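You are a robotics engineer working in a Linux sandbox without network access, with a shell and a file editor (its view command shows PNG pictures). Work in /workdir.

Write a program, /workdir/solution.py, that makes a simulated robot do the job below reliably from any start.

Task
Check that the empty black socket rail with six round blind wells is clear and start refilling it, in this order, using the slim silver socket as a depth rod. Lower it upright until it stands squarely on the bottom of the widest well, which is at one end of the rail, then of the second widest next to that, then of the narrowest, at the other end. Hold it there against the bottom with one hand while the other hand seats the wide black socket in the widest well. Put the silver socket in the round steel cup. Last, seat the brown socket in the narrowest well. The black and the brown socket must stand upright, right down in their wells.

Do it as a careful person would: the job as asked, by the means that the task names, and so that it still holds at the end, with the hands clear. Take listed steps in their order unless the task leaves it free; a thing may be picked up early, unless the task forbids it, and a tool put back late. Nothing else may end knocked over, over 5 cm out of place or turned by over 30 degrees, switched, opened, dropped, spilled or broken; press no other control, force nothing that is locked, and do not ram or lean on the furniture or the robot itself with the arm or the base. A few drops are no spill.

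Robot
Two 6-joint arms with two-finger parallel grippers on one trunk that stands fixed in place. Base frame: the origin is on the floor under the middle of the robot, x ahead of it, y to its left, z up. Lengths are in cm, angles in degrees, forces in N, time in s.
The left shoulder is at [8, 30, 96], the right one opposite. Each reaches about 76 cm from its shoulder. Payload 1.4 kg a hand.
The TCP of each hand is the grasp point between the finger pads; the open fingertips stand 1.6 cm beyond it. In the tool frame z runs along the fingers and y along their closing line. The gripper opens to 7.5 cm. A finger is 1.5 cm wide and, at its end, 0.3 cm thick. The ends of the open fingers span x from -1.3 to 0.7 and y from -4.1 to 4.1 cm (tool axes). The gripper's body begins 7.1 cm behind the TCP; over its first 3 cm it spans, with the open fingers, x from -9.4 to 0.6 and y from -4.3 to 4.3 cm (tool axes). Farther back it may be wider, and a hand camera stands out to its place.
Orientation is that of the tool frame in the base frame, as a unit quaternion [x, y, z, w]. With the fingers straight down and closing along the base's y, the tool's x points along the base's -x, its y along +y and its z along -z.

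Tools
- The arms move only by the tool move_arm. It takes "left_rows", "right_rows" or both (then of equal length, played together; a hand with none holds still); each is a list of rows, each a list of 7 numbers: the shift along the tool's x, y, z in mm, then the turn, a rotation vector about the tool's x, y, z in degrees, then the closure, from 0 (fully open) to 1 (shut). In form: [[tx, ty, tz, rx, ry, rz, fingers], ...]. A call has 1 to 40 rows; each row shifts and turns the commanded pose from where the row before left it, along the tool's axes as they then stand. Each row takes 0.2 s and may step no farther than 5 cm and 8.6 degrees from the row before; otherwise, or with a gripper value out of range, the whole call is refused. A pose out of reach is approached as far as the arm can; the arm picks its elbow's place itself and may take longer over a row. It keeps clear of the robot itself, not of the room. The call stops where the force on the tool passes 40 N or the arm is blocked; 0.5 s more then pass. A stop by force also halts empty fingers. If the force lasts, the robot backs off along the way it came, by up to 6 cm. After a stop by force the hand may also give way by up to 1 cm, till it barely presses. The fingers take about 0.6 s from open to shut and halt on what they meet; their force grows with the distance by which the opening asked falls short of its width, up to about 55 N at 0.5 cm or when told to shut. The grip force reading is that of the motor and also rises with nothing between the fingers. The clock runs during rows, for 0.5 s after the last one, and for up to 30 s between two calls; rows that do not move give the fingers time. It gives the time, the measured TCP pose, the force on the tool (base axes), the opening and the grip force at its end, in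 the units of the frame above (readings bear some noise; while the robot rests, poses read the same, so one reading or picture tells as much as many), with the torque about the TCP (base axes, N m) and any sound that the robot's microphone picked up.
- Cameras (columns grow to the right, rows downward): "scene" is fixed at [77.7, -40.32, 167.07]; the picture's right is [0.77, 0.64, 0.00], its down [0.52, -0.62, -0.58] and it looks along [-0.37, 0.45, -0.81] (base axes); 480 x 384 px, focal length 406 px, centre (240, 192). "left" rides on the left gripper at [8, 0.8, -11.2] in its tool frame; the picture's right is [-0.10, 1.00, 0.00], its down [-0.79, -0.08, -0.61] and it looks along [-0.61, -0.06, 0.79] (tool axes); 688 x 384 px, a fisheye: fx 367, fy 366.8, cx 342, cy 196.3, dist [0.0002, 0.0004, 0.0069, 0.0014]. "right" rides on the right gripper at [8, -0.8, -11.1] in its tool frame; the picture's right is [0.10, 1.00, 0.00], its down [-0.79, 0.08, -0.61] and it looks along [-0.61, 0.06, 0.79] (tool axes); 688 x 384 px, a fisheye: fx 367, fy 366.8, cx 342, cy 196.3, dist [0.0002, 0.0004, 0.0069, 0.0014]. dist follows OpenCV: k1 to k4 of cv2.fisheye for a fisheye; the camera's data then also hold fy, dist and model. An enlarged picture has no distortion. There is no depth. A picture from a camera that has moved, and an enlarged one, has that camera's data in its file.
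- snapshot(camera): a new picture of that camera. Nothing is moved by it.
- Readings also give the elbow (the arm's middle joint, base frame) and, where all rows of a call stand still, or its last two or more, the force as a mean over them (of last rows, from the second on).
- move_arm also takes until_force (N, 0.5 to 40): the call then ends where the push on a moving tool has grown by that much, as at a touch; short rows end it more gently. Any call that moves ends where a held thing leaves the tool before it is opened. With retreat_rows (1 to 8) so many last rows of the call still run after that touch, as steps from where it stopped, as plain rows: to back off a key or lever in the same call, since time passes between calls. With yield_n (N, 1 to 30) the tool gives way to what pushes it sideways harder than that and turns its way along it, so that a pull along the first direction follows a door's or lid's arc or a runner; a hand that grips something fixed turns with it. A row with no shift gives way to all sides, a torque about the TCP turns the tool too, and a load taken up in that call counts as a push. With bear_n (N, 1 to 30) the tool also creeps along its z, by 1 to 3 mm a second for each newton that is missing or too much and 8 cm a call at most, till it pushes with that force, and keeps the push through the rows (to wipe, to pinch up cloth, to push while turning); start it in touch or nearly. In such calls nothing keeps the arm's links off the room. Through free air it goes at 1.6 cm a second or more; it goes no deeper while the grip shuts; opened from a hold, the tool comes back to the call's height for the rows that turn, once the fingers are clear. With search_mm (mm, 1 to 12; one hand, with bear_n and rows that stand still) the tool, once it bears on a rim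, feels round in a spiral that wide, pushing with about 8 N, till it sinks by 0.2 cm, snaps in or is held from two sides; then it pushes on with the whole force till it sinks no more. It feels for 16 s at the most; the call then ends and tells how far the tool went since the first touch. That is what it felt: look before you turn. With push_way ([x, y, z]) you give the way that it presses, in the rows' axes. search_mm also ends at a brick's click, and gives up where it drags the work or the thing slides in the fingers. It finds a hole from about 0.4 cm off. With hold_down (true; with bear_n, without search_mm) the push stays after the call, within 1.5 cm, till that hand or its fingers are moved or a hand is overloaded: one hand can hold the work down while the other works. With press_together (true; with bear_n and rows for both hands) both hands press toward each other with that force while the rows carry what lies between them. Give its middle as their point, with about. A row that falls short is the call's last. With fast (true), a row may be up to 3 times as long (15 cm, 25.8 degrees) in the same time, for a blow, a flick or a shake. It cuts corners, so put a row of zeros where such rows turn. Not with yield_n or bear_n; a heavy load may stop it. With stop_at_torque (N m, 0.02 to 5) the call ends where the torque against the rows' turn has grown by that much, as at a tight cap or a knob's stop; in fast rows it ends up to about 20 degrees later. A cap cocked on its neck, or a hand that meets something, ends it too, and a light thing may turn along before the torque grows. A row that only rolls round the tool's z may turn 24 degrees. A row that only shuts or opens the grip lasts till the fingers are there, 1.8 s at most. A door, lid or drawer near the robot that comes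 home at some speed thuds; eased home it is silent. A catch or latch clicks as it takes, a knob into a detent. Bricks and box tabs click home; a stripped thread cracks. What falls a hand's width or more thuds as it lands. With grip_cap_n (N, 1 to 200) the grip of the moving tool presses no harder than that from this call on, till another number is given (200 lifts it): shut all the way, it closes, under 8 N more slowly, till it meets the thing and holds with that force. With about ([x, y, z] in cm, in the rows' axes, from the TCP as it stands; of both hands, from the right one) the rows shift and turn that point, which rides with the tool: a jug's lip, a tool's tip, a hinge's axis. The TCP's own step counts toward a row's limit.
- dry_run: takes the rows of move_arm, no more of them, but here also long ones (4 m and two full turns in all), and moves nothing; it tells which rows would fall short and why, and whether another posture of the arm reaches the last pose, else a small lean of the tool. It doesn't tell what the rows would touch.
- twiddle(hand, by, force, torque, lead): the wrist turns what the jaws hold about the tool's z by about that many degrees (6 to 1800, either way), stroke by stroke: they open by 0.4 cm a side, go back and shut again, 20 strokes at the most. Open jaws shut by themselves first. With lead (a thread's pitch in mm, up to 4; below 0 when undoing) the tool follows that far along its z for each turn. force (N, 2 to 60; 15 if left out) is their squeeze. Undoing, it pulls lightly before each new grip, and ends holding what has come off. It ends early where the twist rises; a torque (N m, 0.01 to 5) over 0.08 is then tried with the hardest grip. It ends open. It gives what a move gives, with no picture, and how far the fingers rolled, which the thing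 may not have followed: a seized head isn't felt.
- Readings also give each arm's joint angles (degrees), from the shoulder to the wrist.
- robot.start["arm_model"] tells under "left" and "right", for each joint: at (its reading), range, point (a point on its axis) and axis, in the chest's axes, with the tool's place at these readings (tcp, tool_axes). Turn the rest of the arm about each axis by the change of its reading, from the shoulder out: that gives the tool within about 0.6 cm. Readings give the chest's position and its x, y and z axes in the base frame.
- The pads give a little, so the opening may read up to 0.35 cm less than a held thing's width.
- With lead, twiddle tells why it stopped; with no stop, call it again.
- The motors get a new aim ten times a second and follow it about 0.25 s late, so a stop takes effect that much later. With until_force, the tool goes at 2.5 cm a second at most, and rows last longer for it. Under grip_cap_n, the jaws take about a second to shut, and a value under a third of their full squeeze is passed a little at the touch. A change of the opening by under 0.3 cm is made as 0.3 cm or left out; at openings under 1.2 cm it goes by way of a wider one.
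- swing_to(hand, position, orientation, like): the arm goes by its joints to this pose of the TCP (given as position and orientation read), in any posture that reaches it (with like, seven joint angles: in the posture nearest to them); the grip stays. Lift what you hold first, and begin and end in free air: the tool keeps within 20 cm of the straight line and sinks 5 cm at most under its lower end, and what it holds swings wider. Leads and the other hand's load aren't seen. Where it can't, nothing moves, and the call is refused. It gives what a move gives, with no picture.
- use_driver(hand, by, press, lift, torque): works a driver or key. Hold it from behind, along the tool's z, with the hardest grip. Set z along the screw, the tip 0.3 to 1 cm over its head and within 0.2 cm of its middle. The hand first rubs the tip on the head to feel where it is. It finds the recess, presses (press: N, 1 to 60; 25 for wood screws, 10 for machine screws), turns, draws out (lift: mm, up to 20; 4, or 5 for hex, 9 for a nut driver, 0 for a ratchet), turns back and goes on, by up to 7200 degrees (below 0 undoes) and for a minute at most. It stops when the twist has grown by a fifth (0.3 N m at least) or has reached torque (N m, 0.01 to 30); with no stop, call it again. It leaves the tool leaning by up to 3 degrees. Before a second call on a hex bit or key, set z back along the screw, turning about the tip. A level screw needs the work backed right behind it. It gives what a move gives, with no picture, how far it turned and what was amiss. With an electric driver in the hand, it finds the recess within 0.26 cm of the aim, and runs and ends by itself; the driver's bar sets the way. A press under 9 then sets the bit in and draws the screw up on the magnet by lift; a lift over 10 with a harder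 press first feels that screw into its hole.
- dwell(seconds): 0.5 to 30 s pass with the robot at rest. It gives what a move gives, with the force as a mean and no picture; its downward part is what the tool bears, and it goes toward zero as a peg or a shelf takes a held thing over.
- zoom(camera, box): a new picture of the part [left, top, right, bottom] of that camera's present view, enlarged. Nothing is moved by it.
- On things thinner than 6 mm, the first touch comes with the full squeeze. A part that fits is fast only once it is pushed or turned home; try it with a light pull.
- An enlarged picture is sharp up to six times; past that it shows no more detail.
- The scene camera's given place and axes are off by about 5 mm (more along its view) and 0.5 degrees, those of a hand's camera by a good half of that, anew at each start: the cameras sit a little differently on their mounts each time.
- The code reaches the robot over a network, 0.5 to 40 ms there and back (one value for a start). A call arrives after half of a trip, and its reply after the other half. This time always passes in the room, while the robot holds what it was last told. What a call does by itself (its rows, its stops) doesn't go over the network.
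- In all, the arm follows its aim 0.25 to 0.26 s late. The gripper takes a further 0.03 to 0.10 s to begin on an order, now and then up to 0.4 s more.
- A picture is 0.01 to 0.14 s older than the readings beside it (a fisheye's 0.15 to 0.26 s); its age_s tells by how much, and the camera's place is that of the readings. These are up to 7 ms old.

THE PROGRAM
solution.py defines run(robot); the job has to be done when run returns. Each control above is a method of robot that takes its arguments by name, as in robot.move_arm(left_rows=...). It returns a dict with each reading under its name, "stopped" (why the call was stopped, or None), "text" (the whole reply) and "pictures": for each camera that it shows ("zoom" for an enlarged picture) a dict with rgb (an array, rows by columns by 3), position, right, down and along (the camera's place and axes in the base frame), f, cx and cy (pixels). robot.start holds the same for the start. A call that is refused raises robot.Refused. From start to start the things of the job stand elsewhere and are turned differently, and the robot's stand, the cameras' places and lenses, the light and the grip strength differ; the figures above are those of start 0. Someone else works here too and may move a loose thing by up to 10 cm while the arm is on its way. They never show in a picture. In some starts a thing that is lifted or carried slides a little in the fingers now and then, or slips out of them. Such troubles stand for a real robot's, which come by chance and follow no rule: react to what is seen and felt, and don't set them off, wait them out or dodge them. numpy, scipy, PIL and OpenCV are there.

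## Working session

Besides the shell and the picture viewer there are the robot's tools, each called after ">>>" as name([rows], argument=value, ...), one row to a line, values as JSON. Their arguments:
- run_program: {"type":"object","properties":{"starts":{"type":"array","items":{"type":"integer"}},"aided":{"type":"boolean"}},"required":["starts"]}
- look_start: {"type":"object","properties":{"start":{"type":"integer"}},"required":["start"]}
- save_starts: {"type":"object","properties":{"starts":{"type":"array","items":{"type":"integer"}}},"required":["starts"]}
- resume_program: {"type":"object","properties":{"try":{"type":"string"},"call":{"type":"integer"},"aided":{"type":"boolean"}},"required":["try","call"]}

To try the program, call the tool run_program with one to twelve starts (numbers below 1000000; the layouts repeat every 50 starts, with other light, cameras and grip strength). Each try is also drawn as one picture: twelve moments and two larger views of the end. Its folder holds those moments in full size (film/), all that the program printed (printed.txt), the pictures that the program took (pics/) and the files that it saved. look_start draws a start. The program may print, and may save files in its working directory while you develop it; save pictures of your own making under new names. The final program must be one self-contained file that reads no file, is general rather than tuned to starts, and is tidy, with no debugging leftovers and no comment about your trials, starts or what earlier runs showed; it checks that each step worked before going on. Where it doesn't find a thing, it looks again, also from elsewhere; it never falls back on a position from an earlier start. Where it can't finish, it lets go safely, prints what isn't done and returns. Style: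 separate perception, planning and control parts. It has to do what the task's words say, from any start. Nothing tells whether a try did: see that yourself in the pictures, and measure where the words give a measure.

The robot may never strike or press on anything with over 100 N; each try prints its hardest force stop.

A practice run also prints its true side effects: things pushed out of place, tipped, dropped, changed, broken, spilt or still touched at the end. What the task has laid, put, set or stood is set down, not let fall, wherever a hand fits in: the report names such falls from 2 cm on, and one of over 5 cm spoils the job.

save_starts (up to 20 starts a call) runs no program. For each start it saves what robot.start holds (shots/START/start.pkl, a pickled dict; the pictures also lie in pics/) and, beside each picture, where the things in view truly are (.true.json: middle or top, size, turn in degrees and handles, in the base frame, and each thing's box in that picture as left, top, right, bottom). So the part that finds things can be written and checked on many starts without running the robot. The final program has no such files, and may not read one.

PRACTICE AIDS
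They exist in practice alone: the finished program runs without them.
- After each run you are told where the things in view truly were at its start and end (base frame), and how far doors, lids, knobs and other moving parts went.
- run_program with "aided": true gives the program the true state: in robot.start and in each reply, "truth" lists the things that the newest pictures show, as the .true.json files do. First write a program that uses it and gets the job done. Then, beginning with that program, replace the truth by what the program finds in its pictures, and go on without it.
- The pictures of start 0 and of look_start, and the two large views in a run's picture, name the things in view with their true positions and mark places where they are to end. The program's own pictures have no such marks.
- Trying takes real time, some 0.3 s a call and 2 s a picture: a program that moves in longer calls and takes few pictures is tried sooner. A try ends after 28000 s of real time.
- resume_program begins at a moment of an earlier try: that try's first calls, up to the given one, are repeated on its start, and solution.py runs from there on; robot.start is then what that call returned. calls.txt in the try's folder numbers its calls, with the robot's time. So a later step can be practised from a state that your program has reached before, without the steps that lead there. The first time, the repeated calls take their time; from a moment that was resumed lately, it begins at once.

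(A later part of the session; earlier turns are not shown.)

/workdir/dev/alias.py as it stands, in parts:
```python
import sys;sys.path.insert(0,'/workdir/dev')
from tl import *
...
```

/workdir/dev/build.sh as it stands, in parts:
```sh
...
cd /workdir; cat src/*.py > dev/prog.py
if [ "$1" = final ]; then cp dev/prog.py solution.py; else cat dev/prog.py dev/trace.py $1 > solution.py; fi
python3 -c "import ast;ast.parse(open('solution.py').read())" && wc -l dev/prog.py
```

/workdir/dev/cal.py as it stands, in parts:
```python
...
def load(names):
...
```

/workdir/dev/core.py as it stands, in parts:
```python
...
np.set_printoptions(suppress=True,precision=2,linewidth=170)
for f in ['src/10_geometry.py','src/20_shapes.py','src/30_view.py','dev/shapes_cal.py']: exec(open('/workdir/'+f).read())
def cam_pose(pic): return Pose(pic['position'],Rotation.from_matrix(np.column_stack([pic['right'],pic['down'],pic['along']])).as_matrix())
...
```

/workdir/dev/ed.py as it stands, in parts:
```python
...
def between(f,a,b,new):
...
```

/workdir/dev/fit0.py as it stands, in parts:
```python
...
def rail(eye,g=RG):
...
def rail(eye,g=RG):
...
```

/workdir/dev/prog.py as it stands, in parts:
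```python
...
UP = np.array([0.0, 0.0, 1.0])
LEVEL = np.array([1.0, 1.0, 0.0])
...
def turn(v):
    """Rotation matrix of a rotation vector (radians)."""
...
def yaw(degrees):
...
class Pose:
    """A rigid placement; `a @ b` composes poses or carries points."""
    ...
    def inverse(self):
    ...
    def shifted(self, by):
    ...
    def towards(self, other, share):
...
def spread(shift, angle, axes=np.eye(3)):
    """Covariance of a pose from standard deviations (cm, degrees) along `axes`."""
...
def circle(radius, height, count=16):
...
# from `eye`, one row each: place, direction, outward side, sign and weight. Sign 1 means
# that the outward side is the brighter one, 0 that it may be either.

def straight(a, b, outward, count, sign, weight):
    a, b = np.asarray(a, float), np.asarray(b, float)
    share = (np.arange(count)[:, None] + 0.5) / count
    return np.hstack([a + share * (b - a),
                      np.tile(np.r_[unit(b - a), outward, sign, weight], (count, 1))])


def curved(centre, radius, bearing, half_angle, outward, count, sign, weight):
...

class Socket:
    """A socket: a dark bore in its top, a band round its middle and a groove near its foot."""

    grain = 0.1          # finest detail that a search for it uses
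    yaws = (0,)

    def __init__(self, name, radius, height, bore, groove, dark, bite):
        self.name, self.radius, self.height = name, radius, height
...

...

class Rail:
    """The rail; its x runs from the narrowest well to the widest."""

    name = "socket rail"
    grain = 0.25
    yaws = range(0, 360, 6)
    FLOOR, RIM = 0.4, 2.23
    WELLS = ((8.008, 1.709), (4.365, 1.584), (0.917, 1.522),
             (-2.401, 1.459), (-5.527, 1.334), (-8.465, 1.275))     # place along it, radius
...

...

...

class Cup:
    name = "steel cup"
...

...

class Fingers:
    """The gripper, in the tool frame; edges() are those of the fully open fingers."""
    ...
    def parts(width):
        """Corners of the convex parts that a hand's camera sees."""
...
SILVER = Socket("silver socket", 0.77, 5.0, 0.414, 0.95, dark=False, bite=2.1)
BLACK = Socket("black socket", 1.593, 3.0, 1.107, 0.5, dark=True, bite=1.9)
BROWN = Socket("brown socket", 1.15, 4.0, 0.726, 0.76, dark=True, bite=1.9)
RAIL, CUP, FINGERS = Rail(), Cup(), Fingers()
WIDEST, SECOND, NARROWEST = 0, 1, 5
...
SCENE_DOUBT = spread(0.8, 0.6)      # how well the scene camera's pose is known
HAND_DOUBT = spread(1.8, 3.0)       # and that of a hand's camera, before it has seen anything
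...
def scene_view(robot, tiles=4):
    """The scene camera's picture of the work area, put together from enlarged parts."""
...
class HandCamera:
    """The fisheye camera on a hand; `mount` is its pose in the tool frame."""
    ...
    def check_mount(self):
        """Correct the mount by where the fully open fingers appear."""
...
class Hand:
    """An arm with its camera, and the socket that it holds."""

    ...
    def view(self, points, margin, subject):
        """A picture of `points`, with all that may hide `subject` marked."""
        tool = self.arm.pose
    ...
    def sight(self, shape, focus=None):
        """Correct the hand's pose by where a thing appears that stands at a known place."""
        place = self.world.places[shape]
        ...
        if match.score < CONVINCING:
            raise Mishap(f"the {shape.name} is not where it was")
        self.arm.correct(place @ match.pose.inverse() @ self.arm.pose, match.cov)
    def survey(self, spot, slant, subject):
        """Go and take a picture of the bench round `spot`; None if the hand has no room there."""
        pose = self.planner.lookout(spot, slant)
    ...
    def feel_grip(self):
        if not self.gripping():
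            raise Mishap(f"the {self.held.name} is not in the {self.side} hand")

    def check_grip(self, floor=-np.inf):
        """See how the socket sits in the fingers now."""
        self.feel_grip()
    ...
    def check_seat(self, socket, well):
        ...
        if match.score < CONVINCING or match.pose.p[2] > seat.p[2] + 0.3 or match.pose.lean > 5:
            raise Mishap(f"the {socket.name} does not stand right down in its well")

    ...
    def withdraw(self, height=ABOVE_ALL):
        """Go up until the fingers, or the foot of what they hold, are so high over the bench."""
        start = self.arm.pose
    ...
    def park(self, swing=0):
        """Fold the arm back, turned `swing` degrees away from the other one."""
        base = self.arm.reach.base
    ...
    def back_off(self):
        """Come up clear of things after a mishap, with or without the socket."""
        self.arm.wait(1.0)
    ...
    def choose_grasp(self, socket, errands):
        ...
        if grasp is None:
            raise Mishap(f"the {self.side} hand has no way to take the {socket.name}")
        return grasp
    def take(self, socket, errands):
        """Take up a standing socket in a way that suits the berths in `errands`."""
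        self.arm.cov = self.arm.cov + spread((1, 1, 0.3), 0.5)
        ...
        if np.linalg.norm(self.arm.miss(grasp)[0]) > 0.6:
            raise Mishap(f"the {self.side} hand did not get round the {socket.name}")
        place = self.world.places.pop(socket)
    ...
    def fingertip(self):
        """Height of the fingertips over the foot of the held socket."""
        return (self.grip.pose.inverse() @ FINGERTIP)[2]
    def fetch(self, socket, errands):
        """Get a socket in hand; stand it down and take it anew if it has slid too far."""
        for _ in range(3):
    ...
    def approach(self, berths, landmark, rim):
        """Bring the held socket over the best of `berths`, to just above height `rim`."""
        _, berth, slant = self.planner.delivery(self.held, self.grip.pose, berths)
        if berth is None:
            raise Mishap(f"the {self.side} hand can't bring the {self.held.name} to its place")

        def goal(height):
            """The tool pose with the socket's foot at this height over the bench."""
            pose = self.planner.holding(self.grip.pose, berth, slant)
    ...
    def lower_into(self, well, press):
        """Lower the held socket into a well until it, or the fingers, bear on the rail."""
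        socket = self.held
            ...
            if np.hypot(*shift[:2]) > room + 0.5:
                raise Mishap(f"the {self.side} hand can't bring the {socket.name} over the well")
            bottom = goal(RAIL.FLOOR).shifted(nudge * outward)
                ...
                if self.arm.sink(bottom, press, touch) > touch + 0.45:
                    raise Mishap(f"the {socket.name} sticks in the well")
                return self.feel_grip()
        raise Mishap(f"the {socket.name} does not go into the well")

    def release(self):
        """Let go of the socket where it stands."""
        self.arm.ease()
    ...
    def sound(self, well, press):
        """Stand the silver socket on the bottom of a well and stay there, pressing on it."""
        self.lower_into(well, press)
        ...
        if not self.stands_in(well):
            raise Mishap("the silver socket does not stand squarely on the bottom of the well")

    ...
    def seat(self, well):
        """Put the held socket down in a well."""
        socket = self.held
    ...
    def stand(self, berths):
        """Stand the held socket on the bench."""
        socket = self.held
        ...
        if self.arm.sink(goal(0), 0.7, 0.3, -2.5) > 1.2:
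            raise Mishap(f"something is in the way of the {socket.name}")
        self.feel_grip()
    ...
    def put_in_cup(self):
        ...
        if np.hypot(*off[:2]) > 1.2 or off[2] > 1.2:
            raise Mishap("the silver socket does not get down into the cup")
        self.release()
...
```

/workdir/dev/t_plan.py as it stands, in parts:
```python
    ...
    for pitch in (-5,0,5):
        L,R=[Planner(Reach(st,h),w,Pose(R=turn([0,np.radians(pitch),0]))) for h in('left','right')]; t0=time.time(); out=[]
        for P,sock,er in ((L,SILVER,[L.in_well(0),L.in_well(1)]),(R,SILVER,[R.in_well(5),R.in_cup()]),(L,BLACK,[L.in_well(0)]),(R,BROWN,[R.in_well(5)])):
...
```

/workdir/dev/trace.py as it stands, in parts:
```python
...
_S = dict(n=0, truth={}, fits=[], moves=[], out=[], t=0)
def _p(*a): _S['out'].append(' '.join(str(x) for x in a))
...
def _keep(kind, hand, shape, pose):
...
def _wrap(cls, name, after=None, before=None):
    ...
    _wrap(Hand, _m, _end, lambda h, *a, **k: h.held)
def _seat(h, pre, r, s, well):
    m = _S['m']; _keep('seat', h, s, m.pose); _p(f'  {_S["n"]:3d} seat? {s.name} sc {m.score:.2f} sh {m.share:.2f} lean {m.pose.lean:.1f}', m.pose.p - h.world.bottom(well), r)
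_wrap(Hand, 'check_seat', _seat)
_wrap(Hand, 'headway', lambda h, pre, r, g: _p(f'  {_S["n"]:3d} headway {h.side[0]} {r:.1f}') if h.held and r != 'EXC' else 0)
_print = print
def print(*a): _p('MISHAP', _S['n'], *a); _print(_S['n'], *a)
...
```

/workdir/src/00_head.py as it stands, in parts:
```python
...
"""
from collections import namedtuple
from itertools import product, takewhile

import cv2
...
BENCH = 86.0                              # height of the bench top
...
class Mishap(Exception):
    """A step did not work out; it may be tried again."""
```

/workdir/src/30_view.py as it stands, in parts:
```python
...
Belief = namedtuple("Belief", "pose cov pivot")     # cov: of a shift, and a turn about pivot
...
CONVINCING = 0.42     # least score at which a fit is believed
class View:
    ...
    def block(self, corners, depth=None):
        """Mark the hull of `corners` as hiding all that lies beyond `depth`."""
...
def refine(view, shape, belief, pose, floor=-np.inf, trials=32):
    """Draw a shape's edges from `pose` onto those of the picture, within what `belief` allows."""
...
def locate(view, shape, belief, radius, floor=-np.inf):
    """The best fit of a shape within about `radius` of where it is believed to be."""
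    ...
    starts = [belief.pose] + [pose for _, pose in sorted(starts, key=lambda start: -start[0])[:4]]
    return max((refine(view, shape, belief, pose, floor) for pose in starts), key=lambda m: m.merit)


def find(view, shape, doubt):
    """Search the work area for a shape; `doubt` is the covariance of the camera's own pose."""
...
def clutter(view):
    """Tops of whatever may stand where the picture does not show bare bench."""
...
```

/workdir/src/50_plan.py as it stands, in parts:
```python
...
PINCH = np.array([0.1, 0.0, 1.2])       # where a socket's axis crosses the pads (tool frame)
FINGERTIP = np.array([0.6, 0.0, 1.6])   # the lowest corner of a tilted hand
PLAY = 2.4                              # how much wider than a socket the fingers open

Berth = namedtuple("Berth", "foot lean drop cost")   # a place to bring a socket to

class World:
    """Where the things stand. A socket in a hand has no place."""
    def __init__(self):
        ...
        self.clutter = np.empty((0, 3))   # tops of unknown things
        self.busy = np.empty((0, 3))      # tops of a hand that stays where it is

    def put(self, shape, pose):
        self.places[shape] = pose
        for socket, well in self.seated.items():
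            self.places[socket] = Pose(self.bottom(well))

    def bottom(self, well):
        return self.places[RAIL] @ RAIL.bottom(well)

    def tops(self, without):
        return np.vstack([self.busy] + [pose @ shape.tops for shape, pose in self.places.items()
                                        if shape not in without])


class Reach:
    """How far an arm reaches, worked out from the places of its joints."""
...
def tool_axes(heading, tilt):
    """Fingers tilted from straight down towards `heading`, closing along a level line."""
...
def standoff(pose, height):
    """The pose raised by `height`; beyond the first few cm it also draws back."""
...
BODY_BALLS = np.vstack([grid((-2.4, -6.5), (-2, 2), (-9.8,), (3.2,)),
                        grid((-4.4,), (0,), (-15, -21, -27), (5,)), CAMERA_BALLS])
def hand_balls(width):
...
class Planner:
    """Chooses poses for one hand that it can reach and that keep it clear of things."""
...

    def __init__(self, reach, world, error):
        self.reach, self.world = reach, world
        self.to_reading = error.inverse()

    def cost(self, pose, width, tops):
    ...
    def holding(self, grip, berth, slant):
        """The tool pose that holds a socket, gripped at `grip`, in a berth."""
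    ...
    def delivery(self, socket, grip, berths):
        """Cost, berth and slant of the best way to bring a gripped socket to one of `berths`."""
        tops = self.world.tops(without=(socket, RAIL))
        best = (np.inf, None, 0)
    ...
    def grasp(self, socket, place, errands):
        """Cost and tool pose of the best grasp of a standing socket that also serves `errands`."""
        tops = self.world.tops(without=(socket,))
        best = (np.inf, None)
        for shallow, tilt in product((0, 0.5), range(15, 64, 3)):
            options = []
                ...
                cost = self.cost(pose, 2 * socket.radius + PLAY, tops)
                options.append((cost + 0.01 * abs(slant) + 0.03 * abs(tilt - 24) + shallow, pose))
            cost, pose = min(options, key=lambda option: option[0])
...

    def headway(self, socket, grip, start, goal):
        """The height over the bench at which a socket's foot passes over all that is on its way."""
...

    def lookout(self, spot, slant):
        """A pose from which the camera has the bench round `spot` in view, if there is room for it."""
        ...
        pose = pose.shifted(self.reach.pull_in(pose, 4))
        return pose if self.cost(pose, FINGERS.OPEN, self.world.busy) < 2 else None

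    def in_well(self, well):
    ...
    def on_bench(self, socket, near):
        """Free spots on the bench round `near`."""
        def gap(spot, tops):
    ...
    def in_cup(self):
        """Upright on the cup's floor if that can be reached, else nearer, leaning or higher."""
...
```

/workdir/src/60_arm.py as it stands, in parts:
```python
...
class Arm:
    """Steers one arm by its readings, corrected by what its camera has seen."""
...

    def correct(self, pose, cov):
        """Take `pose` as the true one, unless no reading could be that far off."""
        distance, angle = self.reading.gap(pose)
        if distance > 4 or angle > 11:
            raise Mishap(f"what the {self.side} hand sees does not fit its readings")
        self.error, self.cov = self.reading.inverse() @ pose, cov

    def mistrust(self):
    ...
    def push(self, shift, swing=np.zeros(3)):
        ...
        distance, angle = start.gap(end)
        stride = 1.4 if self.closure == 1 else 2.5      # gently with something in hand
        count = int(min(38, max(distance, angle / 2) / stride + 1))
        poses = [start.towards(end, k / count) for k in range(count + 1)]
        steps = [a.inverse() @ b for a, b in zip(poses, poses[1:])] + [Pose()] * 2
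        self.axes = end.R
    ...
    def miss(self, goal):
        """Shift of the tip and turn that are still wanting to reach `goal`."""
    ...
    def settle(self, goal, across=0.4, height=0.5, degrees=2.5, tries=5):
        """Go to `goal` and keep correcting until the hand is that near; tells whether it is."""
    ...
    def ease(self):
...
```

```bash
cd /workdir && python3 - <<'E'
import sys; sys.path.insert(0,'dev'); from ed import *
rep('src/00_head.py',
('''    """A step did not work out; it may be tried again."""
''','''    """A step did not work out; it may be tried again, once the `lost` things have been found."""

    def __init__(self, text, *lost):
        super().__init__(text)
        self.lost = list(lost)
'''),
('from collections import namedtuple\n','from collections import namedtuple\nfrom contextlib import suppress\n'))
rep('src/30_view.py',
('''    return max((refine(view, shape, belief, pose, floor) for pose in starts), key=lambda m: m.merit)
''','''    match = max((refine(view, shape, belief, pose, floor) for pose in starts), key=lambda m: m.merit)
    for pose in [match.pose.shifted(match.pose.R @ shift) for shift in shape.repeats]:
        rival = refine(view, shape, belief._replace(pose=pose), pose, floor)
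        if rival.score > match.score + 0.06 and rival.share > 0.25:
            match = rival
    return match
'''))
rep('src/20_shapes.py',
('''# that the outward side is the brighter one, 0 that it may be either.

''','''# that the outward side is the brighter one, 0 that it may be either.

class Shape:
    grain = 0.1          # finest detail that a search for it uses
    yaws = (0,)          # turns about the vertical that a search tries
    repeats = ()         # shifts after which it looks much the same


'''),
('class Socket:','class Socket(Shape):'),('class Rail:','class Rail(Shape):'),('class Cup:','class Cup(Shape):'),('class Fingers:','class Fingers(Shape):'),
('''    grain = 0.1          # finest detail that a search for it uses
    yaws = (0,)

''',''),
('''    yaws = range(0, 360, 6)
''','''    yaws = range(0, 360, 6)
    repeats = ((-3.3, 0, 0), (3.3, 0, 0))
'''),
('''    grain = 0.2
    yaws = (0,)
''','''    grain = 0.2
'''),
('''    grain = 0.1
    OPEN''','''    OPEN'''))
rep('src/50_plan.py',
('''        self.busy = np.empty((0, 3))      # tops of a hand that stays where it is
''',''),
('''        return np.vstack([self.busy] + [pose @ shape.tops for shape, pose in self.places.items()
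                                        if shape not in without])
''','''        return np.vstack([np.empty((0, 3))] + [pose @ shape.tops for shape, pose in self.places.items()
                                               if shape not in without])
'''),
('''    def __init__(self, reach, world, error):
        self.reach, self.world = reach, world
        self.to_reading = error.inverse()
''','''    def __init__(self, reach, world, error, other_hand):
        self.reach, self.world = reach, world
        self.to_reading = error.inverse()
        centres, radii = other_hand @ BODY_BALLS[:, :3], BODY_BALLS[:, 3]
        self.busy = np.vstack([centre + circle(radius, radius, 6) for centre, radius in zip(centres, radii)])

    def obstacles(self, without):
        return np.vstack([self.world.tops(without), self.busy])
'''),
('tops = self.world.tops(without=(socket, RAIL))','tops = self.obstacles(without=(socket, RAIL))'),
('''        tops = self.world.tops(without=(socket,))
        best = (np.inf, None)
        for shallow, tilt in product((0, 0.5), range(15, 64, 3)):''','''        tops = self.obstacles(without=(socket,))
        best = (np.inf, None)
        for shallow, tilt in product((0, 0.5, 1), range(15, 64, 3)):'''),
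('+ 0.03 * abs(tilt - 24) + shallow, pose))','+ 0.03 * abs(tilt - 24) + 8 * shallow ** 3, pose))'),
('self.cost(pose, FINGERS.OPEN, self.world.busy)','self.cost(pose, FINGERS.OPEN, self.busy)'))
between('src/50_plan.py','    def headway(','    def lookout(','''    def headway(self, socket, grip, pose):
        """The height over the bench at which a socket's foot can be carried past this pose."""
        balls = np.vstack([np.r_[grip @ (socket.radius * UP), socket.radius], hand_balls(2 * socket.radius)])
        centres, foot, tops = pose @ balls[:, :3], pose @ grip.p, self.world.tops(without=(socket,))
        near = np.linalg.norm((centres[:, None] - tops) * LEVEL, axis=2) < balls[:, 3:] + 1.8
        known = (tops[:, 2] - (centres[:, 2:] - balls[:, 3:] - foot[2]))[near]
        unknown = self.world.clutter[np.linalg.norm((self.world.clutter - foot) * LEVEL, axis=1) < 1.2, 2]
        return min(ABOVE_ALL, np.max(np.r_[known, unknown] - BENCH, initial=0.9) + 2.1)

    def ramp(self, socket, grip, start, goal):
        """The least heights of the foot at the two ends of a straight way from `start` to `goal`."""
        shares = np.linspace(0, 1, 20)
        needs = np.array([self.headway(socket, grip, start.towards(goal, share)) for share in shares])
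        last = max(needs[10:].max(), (goal @ grip.p)[2] - BENCH)
        return np.max((needs - shares * last)[:10] / (1 - shares[:10])), last

''')
rep('src/50_plan.py',('''PLAY = 2.4                              # how much wider than a socket the fingers open
''','''PLAY = 2.4                              # how much wider than a socket the fingers open
ABOVE_ALL = 7.0                         # height over the bench that clears all things of the job
'''))
rep('src/60_arm.py',
('''        stride = 1.4 if self.closure == 1 else 2.5      # gently with something in hand
        count = int(min(38, max(distance, angle / 2) / stride + 1))
        poses = [start.towards(end, k / count) for k in range(count + 1)]
''','''        stride = 1.2 if self.closure == 1 else 2.0      # gently with something in hand
        count = int(min(38, max(distance, angle / 2) / stride + 1))
        poses = [start.towards(end, np.sin(a) ** 2) for a in np.linspace(0, np.pi / 2, count + 1)]
'''))
E
cat > src/70_hand.py <<'E'
# ======================================================================
# Control: what one hand can do
# ======================================================================

class Hand:
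    """An arm with its camera, and the socket that it holds."""

    def __init__(self, robot, side, world):
        self.side, self.world = side, world
        self.arm = Arm(robot, side)
        self.camera = HandCamera(robot, side, self.arm.reading)
        self.partner = None              # the other hand
        self.held = self.grip = None     # the socket, and a Belief of it in the tool frame
        self.source = self.toll = None   # where it stood, and the planned cost of carrying it

    @property
    def planner(self):
        return Planner(self.arm.reach, self.world, self.arm.error, self.partner.arm.pose)

    # ----- looking -----

    def view(self, points, margin, subject):
        """A picture of `points`, with all that may hide `subject` marked."""
        tool = self.arm.pose
        view = self.camera.view(tool, points, margin)
        for part in FINGERS.parts(self.arm.width):
            view.block(tool @ part, 0)
        if self.held and self.held is not subject:
            view.block(tool @ self.grip.pose @ self.held.corners, 0)
        for shape, place in self.world.places.items():
            if shape is not subject and isinstance(shape, Socket):
                view.block(place @ shape.corners)
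        return view

    def sight(self, shape, focus=None):
        """Correct the hand's pose by where a thing appears that stands at a known place."""
        place = self.world.places[shape]
        points = place @ shape.corners
        if focus is not None:
            points = place @ shape.tops
            points = points[np.linalg.norm(points - focus, axis=1) < 9]
            points = np.vstack([points, points - 2 * UP])
        radius = min(5.0, 0.6 + 3 * np.sqrt(np.trace(self.arm.cov[:3, :3]) / 3))
        belief = Belief(place, self.arm.cov, self.arm.pose.p)
        floor = BENCH + RAIL.RIM if shape in self.world.seated else -np.inf
        match = locate(self.view(points, radius, shape), shape, belief, radius, floor)
        pose = place @ match.pose.inverse() @ self.arm.pose
        if match.score < CONVINCING or not self.arm.may_be_at(pose):
            raise Mishap(f"the {shape.name} is not where it was", shape)
        self.arm.correct(pose, match.cov)

    def survey(self, spot, slant, subject):
        """Go and take a picture of the bench round `spot`; None if the hand has no room there."""
        pose = self.planner.lookout(spot, slant)
        if pose is None:
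            return None
        self.travel(pose)
        self.arm.open(FINGERS.OPEN)
        return self.view(spot + circle(11, 1), 3, subject)

    def gripping(self):
        return bool(self.held) and abs(self.arm.width - 2 * self.held.radius + 0.12) < 0.35

    def feel_grip(self):
        if not self.gripping():
            raise Mishap(f"the {self.held.name} is not in the {self.side} hand")

    def check_grip(self, floor=-np.inf):
        """See how the socket sits in the fingers now."""
        self.feel_grip()
        tool, frame = self.arm.pose, np.kron(np.eye(2), self.arm.pose.R)
        expected = tool @ self.grip.pose
        view = self.view(expected @ self.held.corners, 1.2, self.held)
        crept, slid = (locate(view, self.held, Belief(
            expected, frame @ (self.grip.cov + more) @ frame.T, tool @ PINCH), radius, floor)
            for more, radius in ((spread(0.02, 0.3), 0.3), (spread((0.4, 0.05, 0.4), (1, 9, 1)), 1.5)))
        match = slid if slid.merit > crept.merit + 0.04 else crept
        if match.score > 0.7 * CONVINCING:
            self.grip = Belief(tool.inverse() @ match.pose, frame.T @ match.cov @ frame, PINCH)
            self.arm.tip = self.grip.pose.p

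    def stands_in(self, well):
        """Look whether the held socket is upright on the bottom of a well."""
        self.arm.wait(1.5)
        self.check_grip(BENCH + RAIL.RIM)
        self.sight(RAIL, self.world.bottom(well))
        place = self.arm.pose @ self.grip.pose
        off = place.p - self.world.bottom(well)
        return np.hypot(*off[:2]) < 1.2 and abs(off[2]) < 0.3 and place.lean < 3.5

    def look_into(self, well, socket):
        """Look for a socket in a well; tells whether it is there, and whether upright and right down."""
        seat = Pose(self.world.bottom(well))
        self.sight(RAIL, seat.p)
        view, play = self.view(seat @ socket.corners, 1.8, socket), RAIL.WELLS[well][1] - socket.radius
        down, askew = (
            locate(view, socket, Belief(pose, spread((play, play, 0.4), (lean, lean, 0.1)), pose.p),
                   1.0, BENCH + RAIL.RIM) for pose, lean in ((seat, 3), (seat.shifted(1.2 * UP), 7)))
        match = askew if askew.score > down.score + 0.1 else down
        off, there = match.pose.p - seat.p, match.score > CONVINCING
        return there, there and np.hypot(*off[:2]) < play + 0.3 and abs(off[2]) < 0.22 and match.pose.lean < 4

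    def finds_in_rail(self, socket):
        """Whether a socket that left the hand above the rail stands in a well there."""
        self.world.seated.pop(socket, None)
        for well in self.world.wells_round(socket):
            if self.look_into(well, socket)[0]:
                self.world.seat(socket, well)
                return True
        return False

    # ----- moving -----

    def withdraw(self, height=ABOVE_ALL):
        """Go up until the fingers, or the foot of what they hold, are so high over the bench."""
        start = self.arm.pose
        wanting = BENCH + height - (start @ self.arm.tip)[2]
        if wanting > 0.4:
            for rise in (min(wanting, 3.5), wanting):
                self.arm.settle(standoff(start, rise), across=0.6, height=0.5, degrees=4)

    def travel(self, goal):
        """Go to `goal`, or to above it if things ask for that; a socket is carried low."""
        first = last = ABOVE_ALL
        if self.held:
            first, last = self.planner.ramp(self.held, self.grip.pose, self.arm.pose, goal)
        self.withdraw(first)
        wanting = BENCH + last - (goal @ self.arm.tip)[2]
        self.arm.settle(goal.shifted(max(0, wanting) * UP), across=1.0, height=1.0, degrees=5)

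    def park(self, swing=0):
        """Fold the arm back, turned `swing` degrees away from the other one."""
        base = self.arm.reach.base
        heading = swing * np.sign(base[1])
        self.travel(Pose(base * LEVEL + yaw(heading) @ (23, 0, BENCH + 17), tool_axes(heading, 25)))

    def get_ready(self):
        """Come up from the pose at the start, park, and check the camera against the open fingers."""
        self.arm.settle(Pose(self.arm.pose.p * LEVEL + (BENCH + 11) * UP, tool_axes(0, 20)), 1.0, 1.0, 5)
        self.park()
        self.camera.check_mount()

    def back_off(self):
        """Come up clear of things after a mishap, with or without the socket."""
        self.arm.wait(1.0)
        if self.held and not self.gripping():
            self.release()
        self.withdraw(self.planner.headway(self.held, self.grip.pose, self.arm.pose) if self.held else ABOVE_ALL)
        self.arm.mistrust()

    def give_up(self):
        """Stand down what the hand holds, in a free spot or else where it is, and get clear."""
        with suppress(Mishap):
            self.back_off()
            if self.held:
                self.set_aside()
        with suppress(Mishap):
            if self.held:
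                pose = self.arm.pose
                self.arm.sink(pose.shifted((BENCH - (pose @ self.arm.tip)[2]) * UP), 0.7)
                self.release()
            self.park()

    # ----- handling -----

    def choose_grasp(self, socket, errands):
        grasp = self.planner.grasp(socket, self.world.places[socket], errands)[1]
        if grasp is None:
            raise Mishap(f"the {self.side} hand has no way to take the {socket.name}")
        return grasp

    def take(self, socket, errands):
        """Take up a standing socket in a way that suits the berths in `errands`."""
        self.arm.cov = self.arm.cov + spread((1, 1, 0.3), 0.5)
        self.travel(standoff(self.choose_grasp(socket, errands), 9))
        if not self.camera.checked:
            self.arm.open(FINGERS.OPEN)
            self.camera.check_mount()
        self.sight(socket)
        grasp = self.choose_grasp(socket, errands)
        self.arm.open(2 * socket.radius + PLAY)
        for height in (5, 2.9):
            self.arm.settle(standoff(grasp, height), across=0.25)
            self.sight(socket)
        for height in (0.8, 0, 0):
            self.arm.settle(standoff(grasp, height), across=0.12, height=0.25, degrees=1.5)
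            self.sight(socket)
        if np.linalg.norm(self.arm.miss(grasp)[0]) > 0.6:
            raise Mishap(f"the {self.side} hand did not get round the {socket.name}")
        place = self.world.take(socket)
        self.held, self.source = socket, place.p * LEVEL + BENCH * UP
        self.toll = self.planner.toll(socket, grasp.inverse() @ place, errands)
        self.grip = Belief(self.arm.pose.inverse() @ place, spread(0.15, 2.5), PINCH)
        self.arm.open(0)
        self.grip = self.grip._replace(pose=self.arm.pose.inverse() @ place)
        self.arm.tip = self.grip.pose.p
        self.feel_grip()
        self.arm.rise(2.2)
        self.check_grip()

    def fingertip(self):
        """Height of the fingertips over the foot of the held socket."""
        return (self.grip.pose.inverse() @ FINGERTIP)[2]

    def fetch(self, socket, errands):
        """Get a socket in hand; stand it down and take it anew if it has slid too far."""
        for _ in range(3):
            if self.held:
                toll = self.planner.toll(socket, self.grip.pose, errands)
                if socket.height - self.fingertip() > 1.0 and toll < 1.3 * self.toll + 0.7:
                    return
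                self.set_aside()
            self.take(socket, errands)

    def approach(self, berths, landmark, rim):
        """Bring the held socket over the best of `berths`, to just above height `rim`."""
        _, berth, slant = self.planner.delivery(self.held, self.grip.pose, berths)
        if berth is None:
            raise Mishap(f"the {self.side} hand can't bring the {self.held.name} to its place")

        def goal(height):
            """The tool pose with the socket's foot at this height over the bench."""
            pose = self.planner.holding(self.grip.pose, berth, slant)
            return standoff(pose, BENCH + height - berth.foot[2])

        def look():
            self.check_grip()
            if landmark:
                self.sight(landmark, berth.foot if landmark is RAIL else None)

        if landmark or np.hypot(*self.arm.miss(goal(0))[0][:2]) > 1.5:
            self.arm.cov = self.arm.cov + spread((0.7, 0.7, 0.2), 0.5)
            self.travel(goal(rim + 2.2))
            look()
        self.arm.settle(goal(rim + 2.2), across=0.25)
        look()
        return berth, goal

    def lower_into(self, well, press):
        """Lower the held socket into a well until it, or the fingers, bear on the rail."""
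        socket = self.held
        berth, goal = self.approach(self.planner.in_well(well), RAIL, RAIL.RIM)
        room = RAIL.WELLS[well][1] - socket.radius
        outward = self.arm.reach.outward(berth.foot)
        depth = RAIL.RIM - RAIL.FLOOR
        for nudge in (0, 0, 0.15, -0.15, 0.3, -0.3):
            for _ in range(3):
                above = goal(RAIL.RIM + 0.9).shifted(nudge * outward)
                self.arm.settle(above, across=max(0.07, 0.35 * room), height=0.45, degrees=1.3)
                self.check_grip()
                self.sight(RAIL, berth.foot)
                shift, swing = self.arm.miss(goal(RAIL.RIM + 0.9).shifted(nudge * outward))
                if np.hypot(*shift[:2]) < max(0.12, 0.5 * room) and np.degrees(np.linalg.norm(swing)) < 2:
                    break
            if np.hypot(*shift[:2]) > room + 0.5:
                raise Mishap(f"the {self.side} hand can't bring the {socket.name} over the well")
            bottom = goal(RAIL.FLOOR).shifted(nudge * outward)
            if self.arm.sink(bottom, 1.0, depth, depth - 0.6) < depth - 0.6:
                touch = max(0, depth - self.fingertip())
                if self.arm.sink(bottom, press, touch) > touch + 0.45:
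                    raise Mishap(f"the {socket.name} sticks in the well")
                return self.feel_grip()
        raise Mishap(f"the {socket.name} does not go into the well")

    def release(self):
        """Let go of the socket where it stands."""
        self.arm.ease()
        self.world.put(self.held, Pose(self.arm.pose @ self.arm.tip * LEVEL + BENCH * UP))
        socket, self.held, self.arm.tip = self.held, None, PINCH
        self.arm.open(2 * socket.radius + 1.2)

    def sound(self, well, press):
        """Stand the silver socket on the bottom of a well and stay there, pressing on it."""
        self.lower_into(well, press)
        if not self.stands_in(well):
            raise Mishap("the silver socket does not stand squarely on the bottom of the well")

    def seat(self, well):
        """Put the held socket down in a well."""
        socket = self.held
        self.lower_into(well, 0.5)
        self.release()
        self.world.seat(socket, well)
        self.arm.rise(3.5)
        if not self.look_into(well, socket)[1]:
            raise Mishap(f"the {socket.name} does not stand right down in its well")

    def stand(self, berths):
        """Stand the held socket on the bench."""
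        socket = self.held
        goal = self.approach(berths, None, 0)[1]
        if self.arm.sink(goal(0), 0.7, 0.3, -2.5) > 1.2:
            raise Mishap(f"something is in the way of the {socket.name}")
        self.feel_grip()
        self.release()
        self.arm.rise(3)
        self.sight(socket)

    def set_aside(self):
        self.stand(self.planner.on_bench(self.held, self.source))

    def put_in_cup(self):
        berth, goal = self.approach(self.planner.in_cup(), CUP, CUP.RIM)
        self.arm.settle(goal(CUP.RIM + 0.5), across=0.2)
        self.sight(CUP)
        self.arm.settle(goal(berth.foot[2] - BENCH + 1.5), across=0.2)
        self.arm.sink(goal(berth.foot[2] - BENCH), 0.7, 0.2, 0.1 if berth.drop else -1.5)
        self.feel_grip()
        off = self.arm.pose @ self.arm.tip - berth.foot
        if np.hypot(*off[:2]) > 1.2 or off[2] > 1.2:
            raise Mishap("the silver socket does not get down into the cup")
        self.release()


E
cat > src/80_job.py <<'E'
# ======================================================================
# The job
# ======================================================================

class Job:
    """The steps of the job, each tried again after a mishap and a new look round."""

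    TRIES = 6

    def __init__(self, robot):
        self.robot, self.world = robot, World()
        left, right = self.hands = [Hand(robot, side, self.world) for side in ("left", "right")]
        left.partner, right.partner = right, left
        self.filler, self.holder = left, right
        self.loose = [RAIL, CUP, BLACK, BROWN, SILVER]      # things that have to be kept track of
        self.to_do = [("find the things", self.prepare),
                      ("sound the widest well", lambda: self.sound(WIDEST)),
                      ("sound the second widest well", lambda: self.sound(SECOND)),
                      ("sound the narrowest well", self.sound_narrowest),
                      ("seat the black socket while the silver one is held down", self.seat_black),
                      ("put the silver socket in the cup", self.put_away),
                      ("seat the brown socket", self.seat_brown)]

    # ----- looking round -----

    def lookouts(self, hand, shape):
        """Pictures by a hand's camera: of where a thing was last, then of the hand's side of the bench."""
        side = hand.arm.reach.base[1]
        spots = [((x, share * side, BENCH), 0) for x, share in ((46, 0.5), (62, 0.5), (52, 0), (66, -0.2))]
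        if shape in self.world.places:
            spots = [(self.world.places[shape].p, slant) for slant in (0, 30, -30)] + spots
        for spot, slant in spots:
            view = hand.survey(np.array(spot), slant, shape)
            if view:
                yield view, HAND_DOUBT, [shape]

    def viewpoints(self, hands, missing, scene):
        """Ever new pictures for as long as things are `missing`, and what to look for in each."""
        yield scene, SCENE_DOUBT, self.loose
        for hand in hands:
            if hand.held:
                hand.set_aside()
            for shape in list(missing):
                for lookout in self.lookouts(hand, shape):
                    yield lookout
                    if shape not in missing:
                        break
            hand.park()
        for swing in (0, 50):
            for hand in hands:
                hand.park(swing)
            yield scene_view(self.robot), SCENE_DOUBT, self.loose

    def look_round(self, hands, needed, scene):
        """Find the loose things anew, first in the picture `scene`, until those `needed` are seen."""
        settled = [hand.held for hand in self.hands] + list(self.world.seated)
        missing = [shape for shape in self.loose if shape in needed and shape not in settled]
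        for view, doubt, shapes in self.viewpoints(hands, missing, scene):
            for shape in shapes:
                place = None if shape in settled else find(view, shape, doubt)
                if place:
                    self.world.put(shape, place)
                    missing[:] = [other for other in missing if other is not shape]
            if not missing:
                return
        raise Mishap("not to be seen: " + ", ".join(shape.name for shape in missing), *missing)

    def attempt(self, hand, socket, action):
        """Carry out `action`, in which `hand` works with `socket`; after a mishap, look and try again."""
        lost = None
        for left in reversed(range(self.TRIES)):
            try:
                if lost is not None:
                    hand.back_off()
                    if socket in self.loose and RAIL not in lost:
                        hand.look_in_rail(socket)
                    self.look_round([hand], lost + [socket], scene_view(self.robot))
                return action()
            except Mishap as mishap:
                print(f"Mishap: {mishap}.")
                lost = mishap.lost
                if not left:
                    raise

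    # ----- steps -----

    def prepare(self):
        for hand in self.hands:
            self.attempt(hand, None, hand.get_ready)
        scene = scene_view(self.robot)
        self.look_round(self.hands, self.loose, scene)
        for shape, place in self.world.places.items():
            scene.block(place @ shape.corners, 0)
        self.world.clutter = clutter(scene)
        if self.world.bottom(WIDEST)[1] < self.world.bottom(NARROWEST)[1]:
            self.holder, self.filler = self.hands
        self.attempt(self.holder, None, self.holder.park)

    def sound(self, well):
        hand = self.filler

        def action():
            hand.fetch(SILVER, [hand.planner.in_well(WIDEST), hand.planner.in_well(SECOND)])
            hand.sound(well, 0.7)
        self.attempt(hand, SILVER, action)

    def holder_errands(self):
        return [self.holder.planner.in_well(NARROWEST), self.holder.planner.in_cup()]

    def hand_over(self):
        """Stand the silver socket where the other hand can take it."""
        def cost(foot):
            return min(20, self.holder.planner.grasp(SILVER, Pose(foot), self.holder_errands())[0])

        hand = self.filler
        if hand.held or cost(self.world.places[SILVER].p) == 20:
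            hand.fetch(SILVER, [])
            berths = hand.planner.on_bench(SILVER, hand.source * (1, 0.5, 1))[:6]
            hand.stand([berth._replace(cost=berth.cost + cost(berth.foot)) for berth in berths])
        hand.park()

    def hold(self):
        """See to it that the silver socket is held against the bottom of the narrowest well."""
        hand = self.holder
        if not (hand.arm.load.any() and hand.stands_in(NARROWEST)):
            hand.fetch(SILVER, self.holder_errands())
            hand.sound(NARROWEST, 1.7)

    def sound_narrowest(self):
        self.attempt(self.filler, SILVER, self.hand_over)
        self.attempt(self.holder, SILVER, self.hold)

    def seat(self, hand, socket, well, beforehand=None):
        def action():
            if self.world.seated.get(socket) == well and hand.look_into(well, socket)[1]:
                return
            hand.fetch(socket, [hand.planner.in_well(well)])
            if beforehand:
                beforehand()
            hand.seat(well)
        self.attempt(hand, socket, action)
        self.loose.remove(socket)
        self.attempt(hand, None, hand.park)

    def seat_black(self):
        self.seat(self.filler, BLACK, WIDEST, lambda: self.attempt(self.holder, SILVER, self.hold))

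    def put_away(self):
        hand = self.holder

        def action():
            hand.fetch(SILVER, [hand.planner.in_cup()])
            hand.put_in_cup()
        self.attempt(hand, SILVER, action)
        self.loose.remove(SILVER)

    def seat_brown(self):
        self.seat(self.holder, BROWN, NARROWEST)

    def work(self):
        while self.to_do:
            self.to_do[0][1]()
            del self.to_do[0]


def run(robot):
    job = Job(robot)
    try:
        job.work()
    except (Mishap, robot.Refused, np.linalg.LinAlgError) as failure:
        for hand in job.hands:
            hand.give_up()
        print(f"Gave up ({failure}). Not done: " + "; ".join(name for name, _ in job.to_do) + ".")
E
python3 - <<'E'
import sys; sys.path.insert(0,'/workdir/dev'); from ed import *
rep('src/00_head.py',('from itertools import product, takewhile','from itertools import product'))
rep('src/70_hand.py',('''    def finds_in_rail(self, socket):
        """Whether a socket that left the hand above the rail stands in a well there."""
        self.world.seated.pop(socket, None)
        for well in self.world.wells_round(socket):
            if self.look_into(well, socket)[0]:
                self.world.seat(socket, well)
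                return True
        return False
''','''    def look_in_rail(self, socket):
        """If a socket has left the hand above the rail, see whether it stands in a well there."""
        self.world.seated.pop(socket, None)
        for well in self.world.wells_round(socket):
            if self.look_into(well, socket)[0]:
                return self.world.seat(socket, well)
'''))
rep('src/50_plan.py',('''    def bottom(self, well):
        return self.places[RAIL] @ RAIL.bottom(well)
''','''    def seat(self, socket, well):
        self.seated[socket] = well
        self.places[socket] = Pose(self.bottom(well))

    def take(self, socket):
        self.seated.pop(socket, None)
        return self.places.pop(socket)

    def bottom(self, well):
        return self.places[RAIL] @ RAIL.bottom(well)

    def wells_round(self, socket):
        """The wells close to a socket's place that are wide enough for it, nearest first."""
        if socket not in self.places:
            return []
        gaps = {well: np.linalg.norm(self.bottom(well) - self.places[socket].p)
                for well, (_, radius) in enumerate(RAIL.WELLS) if radius > socket.radius}
        return sorted((well for well in gaps if gaps[well] < 2.8), key=gaps.get)
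'''),
('''        for socket, well in self.seated.items():
            self.places[socket] = Pose(self.bottom(well))
''','''        for socket, well in list(self.seated.items()):
            self.seat(socket, well)
'''))
rep('src/60_arm.py',('''    def correct(self, pose, cov):
        """Take `pose` as the true one, unless no reading could be that far off."""
        distance, angle = self.reading.gap(pose)
        if distance > 4 or angle > 11:
            raise Mishap(f"what the {self.side} hand sees does not fit its readings")
''','''    def may_be_at(self, pose):
        distance, angle = self.reading.gap(pose)
        return distance < 3.5 and angle < 11

    def correct(self, pose, cov):
'''))
rep('dev/trace.py',
("""_wrap(Hand, 'headway', lambda h, pre, r, g: _p(f'  {_S["n"]:3d} headway {h.side[0]} {r:.1f}') if h.held and r != 'EXC' else 0)""",
"""_wrap(Planner, 'ramp', lambda h, pre, r, *g: _p(f'  {_S["n"]:3d} ramp', np.array(r)))"""),
("""def _seat(h, pre, r, s, well):
    m = _S['m']; _keep('seat', h, s, m.pose); _p(f'  {_S["n"]:3d} seat? {s.name} sc {m.score:.2f} sh {m.share:.2f} lean {m.pose.lean:.1f}', m.pose.p - h.world.bottom(well), r)
_wrap(Hand, 'check_seat', _seat)""","""def _seat(h, pre, r, well, s):
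    if r == 'EXC': return
    m, k = _S['ms'][-2:]; _keep('seat', h, s, m.pose); _p(f'  {_S["n"]:3d} seat? {s.name} sc {m.score:.2f}/{k.score:.2f} sh {m.share:.2f} lean {m.pose.lean:.1f}', m.pose.p - h.world.bottom(well), [bool(x) for x in r])
_wrap(Hand, 'look_into', _seat)"""))
rep('dev/t_plan.py',("Planner(Reach(st,h),w,Pose(R=turn([0,np.radians(pitch),0]))) for h in('left','right')]","Planner(Reach(st,h),w,Pose(R=turn([0,np.radians(pitch),0])),Pose([29,y,103],tool_axes(0,25))) for h,y in(('left',-30),('right',30))]"))
E
dev/build.sh && python3 dev/t_plan.py "(12,1)"; sed -n 1,12p <(grep -n "def ramp" -A8 dev/prog.py)
```

```text
1387 dev/prog.py
12 -5  0.5 t42 s -0 b2.1 k3.6 |  0.5 t42 s  0 b2.1 k3.3 (n0.0 l0 d0) |  0.5 t39 s  0 b1.9 k2.9 |  0.5 t42 s  0 b1.9 k3.6 0.5s
12  0  0.4 t36 s -0 b2.1 k3.0 |  0.4 t39 s  0 b2.1 k4.0 (n0.0 l0 d0) |  0.4 t36 s -0 b1.9 k3.7 |  0.4 t36 s  0 b1.9 k3.0 0.5s
12  5  0.3 t33 s  0 b2.1 k3.8 |  0.3 t33 s -0 b2.1 k3.5 (n0.0 l0 d0) |  0.2 t30 s  0 b1.9 k3.2 |  0.3 t33 s -0 b1.9 k3.8 0.5s
1 -5  2.8 t60 s  0 b1.6 k2.1 |  7.1 t57 s  0 b1.6 k11.6 (n2.8 l10 d1.4) |  5.0 t54 s  0 b1.4 k0.2 |  0.4 t36 s  0 b1.9 k2.9 2.2s
1  0  1.0 t57 s  0 b2.1 k3.0 |  5.7 t54 s  0 b1.6 k12.4 (n1.0 l10 d0.7) |  2.2 t51 s  0 b1.9 k1.1 |  0.3 t33 s  0 b1.9 k3.7 2.2s
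1  5  0.9 t54 s  0 b2.1 k3.7 |  4.1 t51 s  0 b2.1 k13.3 (n0.0 l10 d0) |  0.9 t51 s  0 b1.9 k3.0 |  0.1 t27 s  0 b1.9 k3.2 2.0s
741:    def ramp(self, socket, grip, start, goal):
742-        """The least heights of the foot at the two ends of a straight way from `start` to `goal`."""
743-        shares = np.linspace(0, 1, 20)
744-        needs = np.array([self.headway(socket, grip, start.towards(goal, share)) for share in shares])
745-        last = max(needs[10:].max(), (goal @ grip.p)[2] - BENCH)
746-        return np.max((needs - shares * last)[:10] / (1 - shares[:10])), last
747-
748-    def lookout(self, spot, slant):
749-        """A pose from which the camera has the bench round `spot` in view, if there is room for it."""
```

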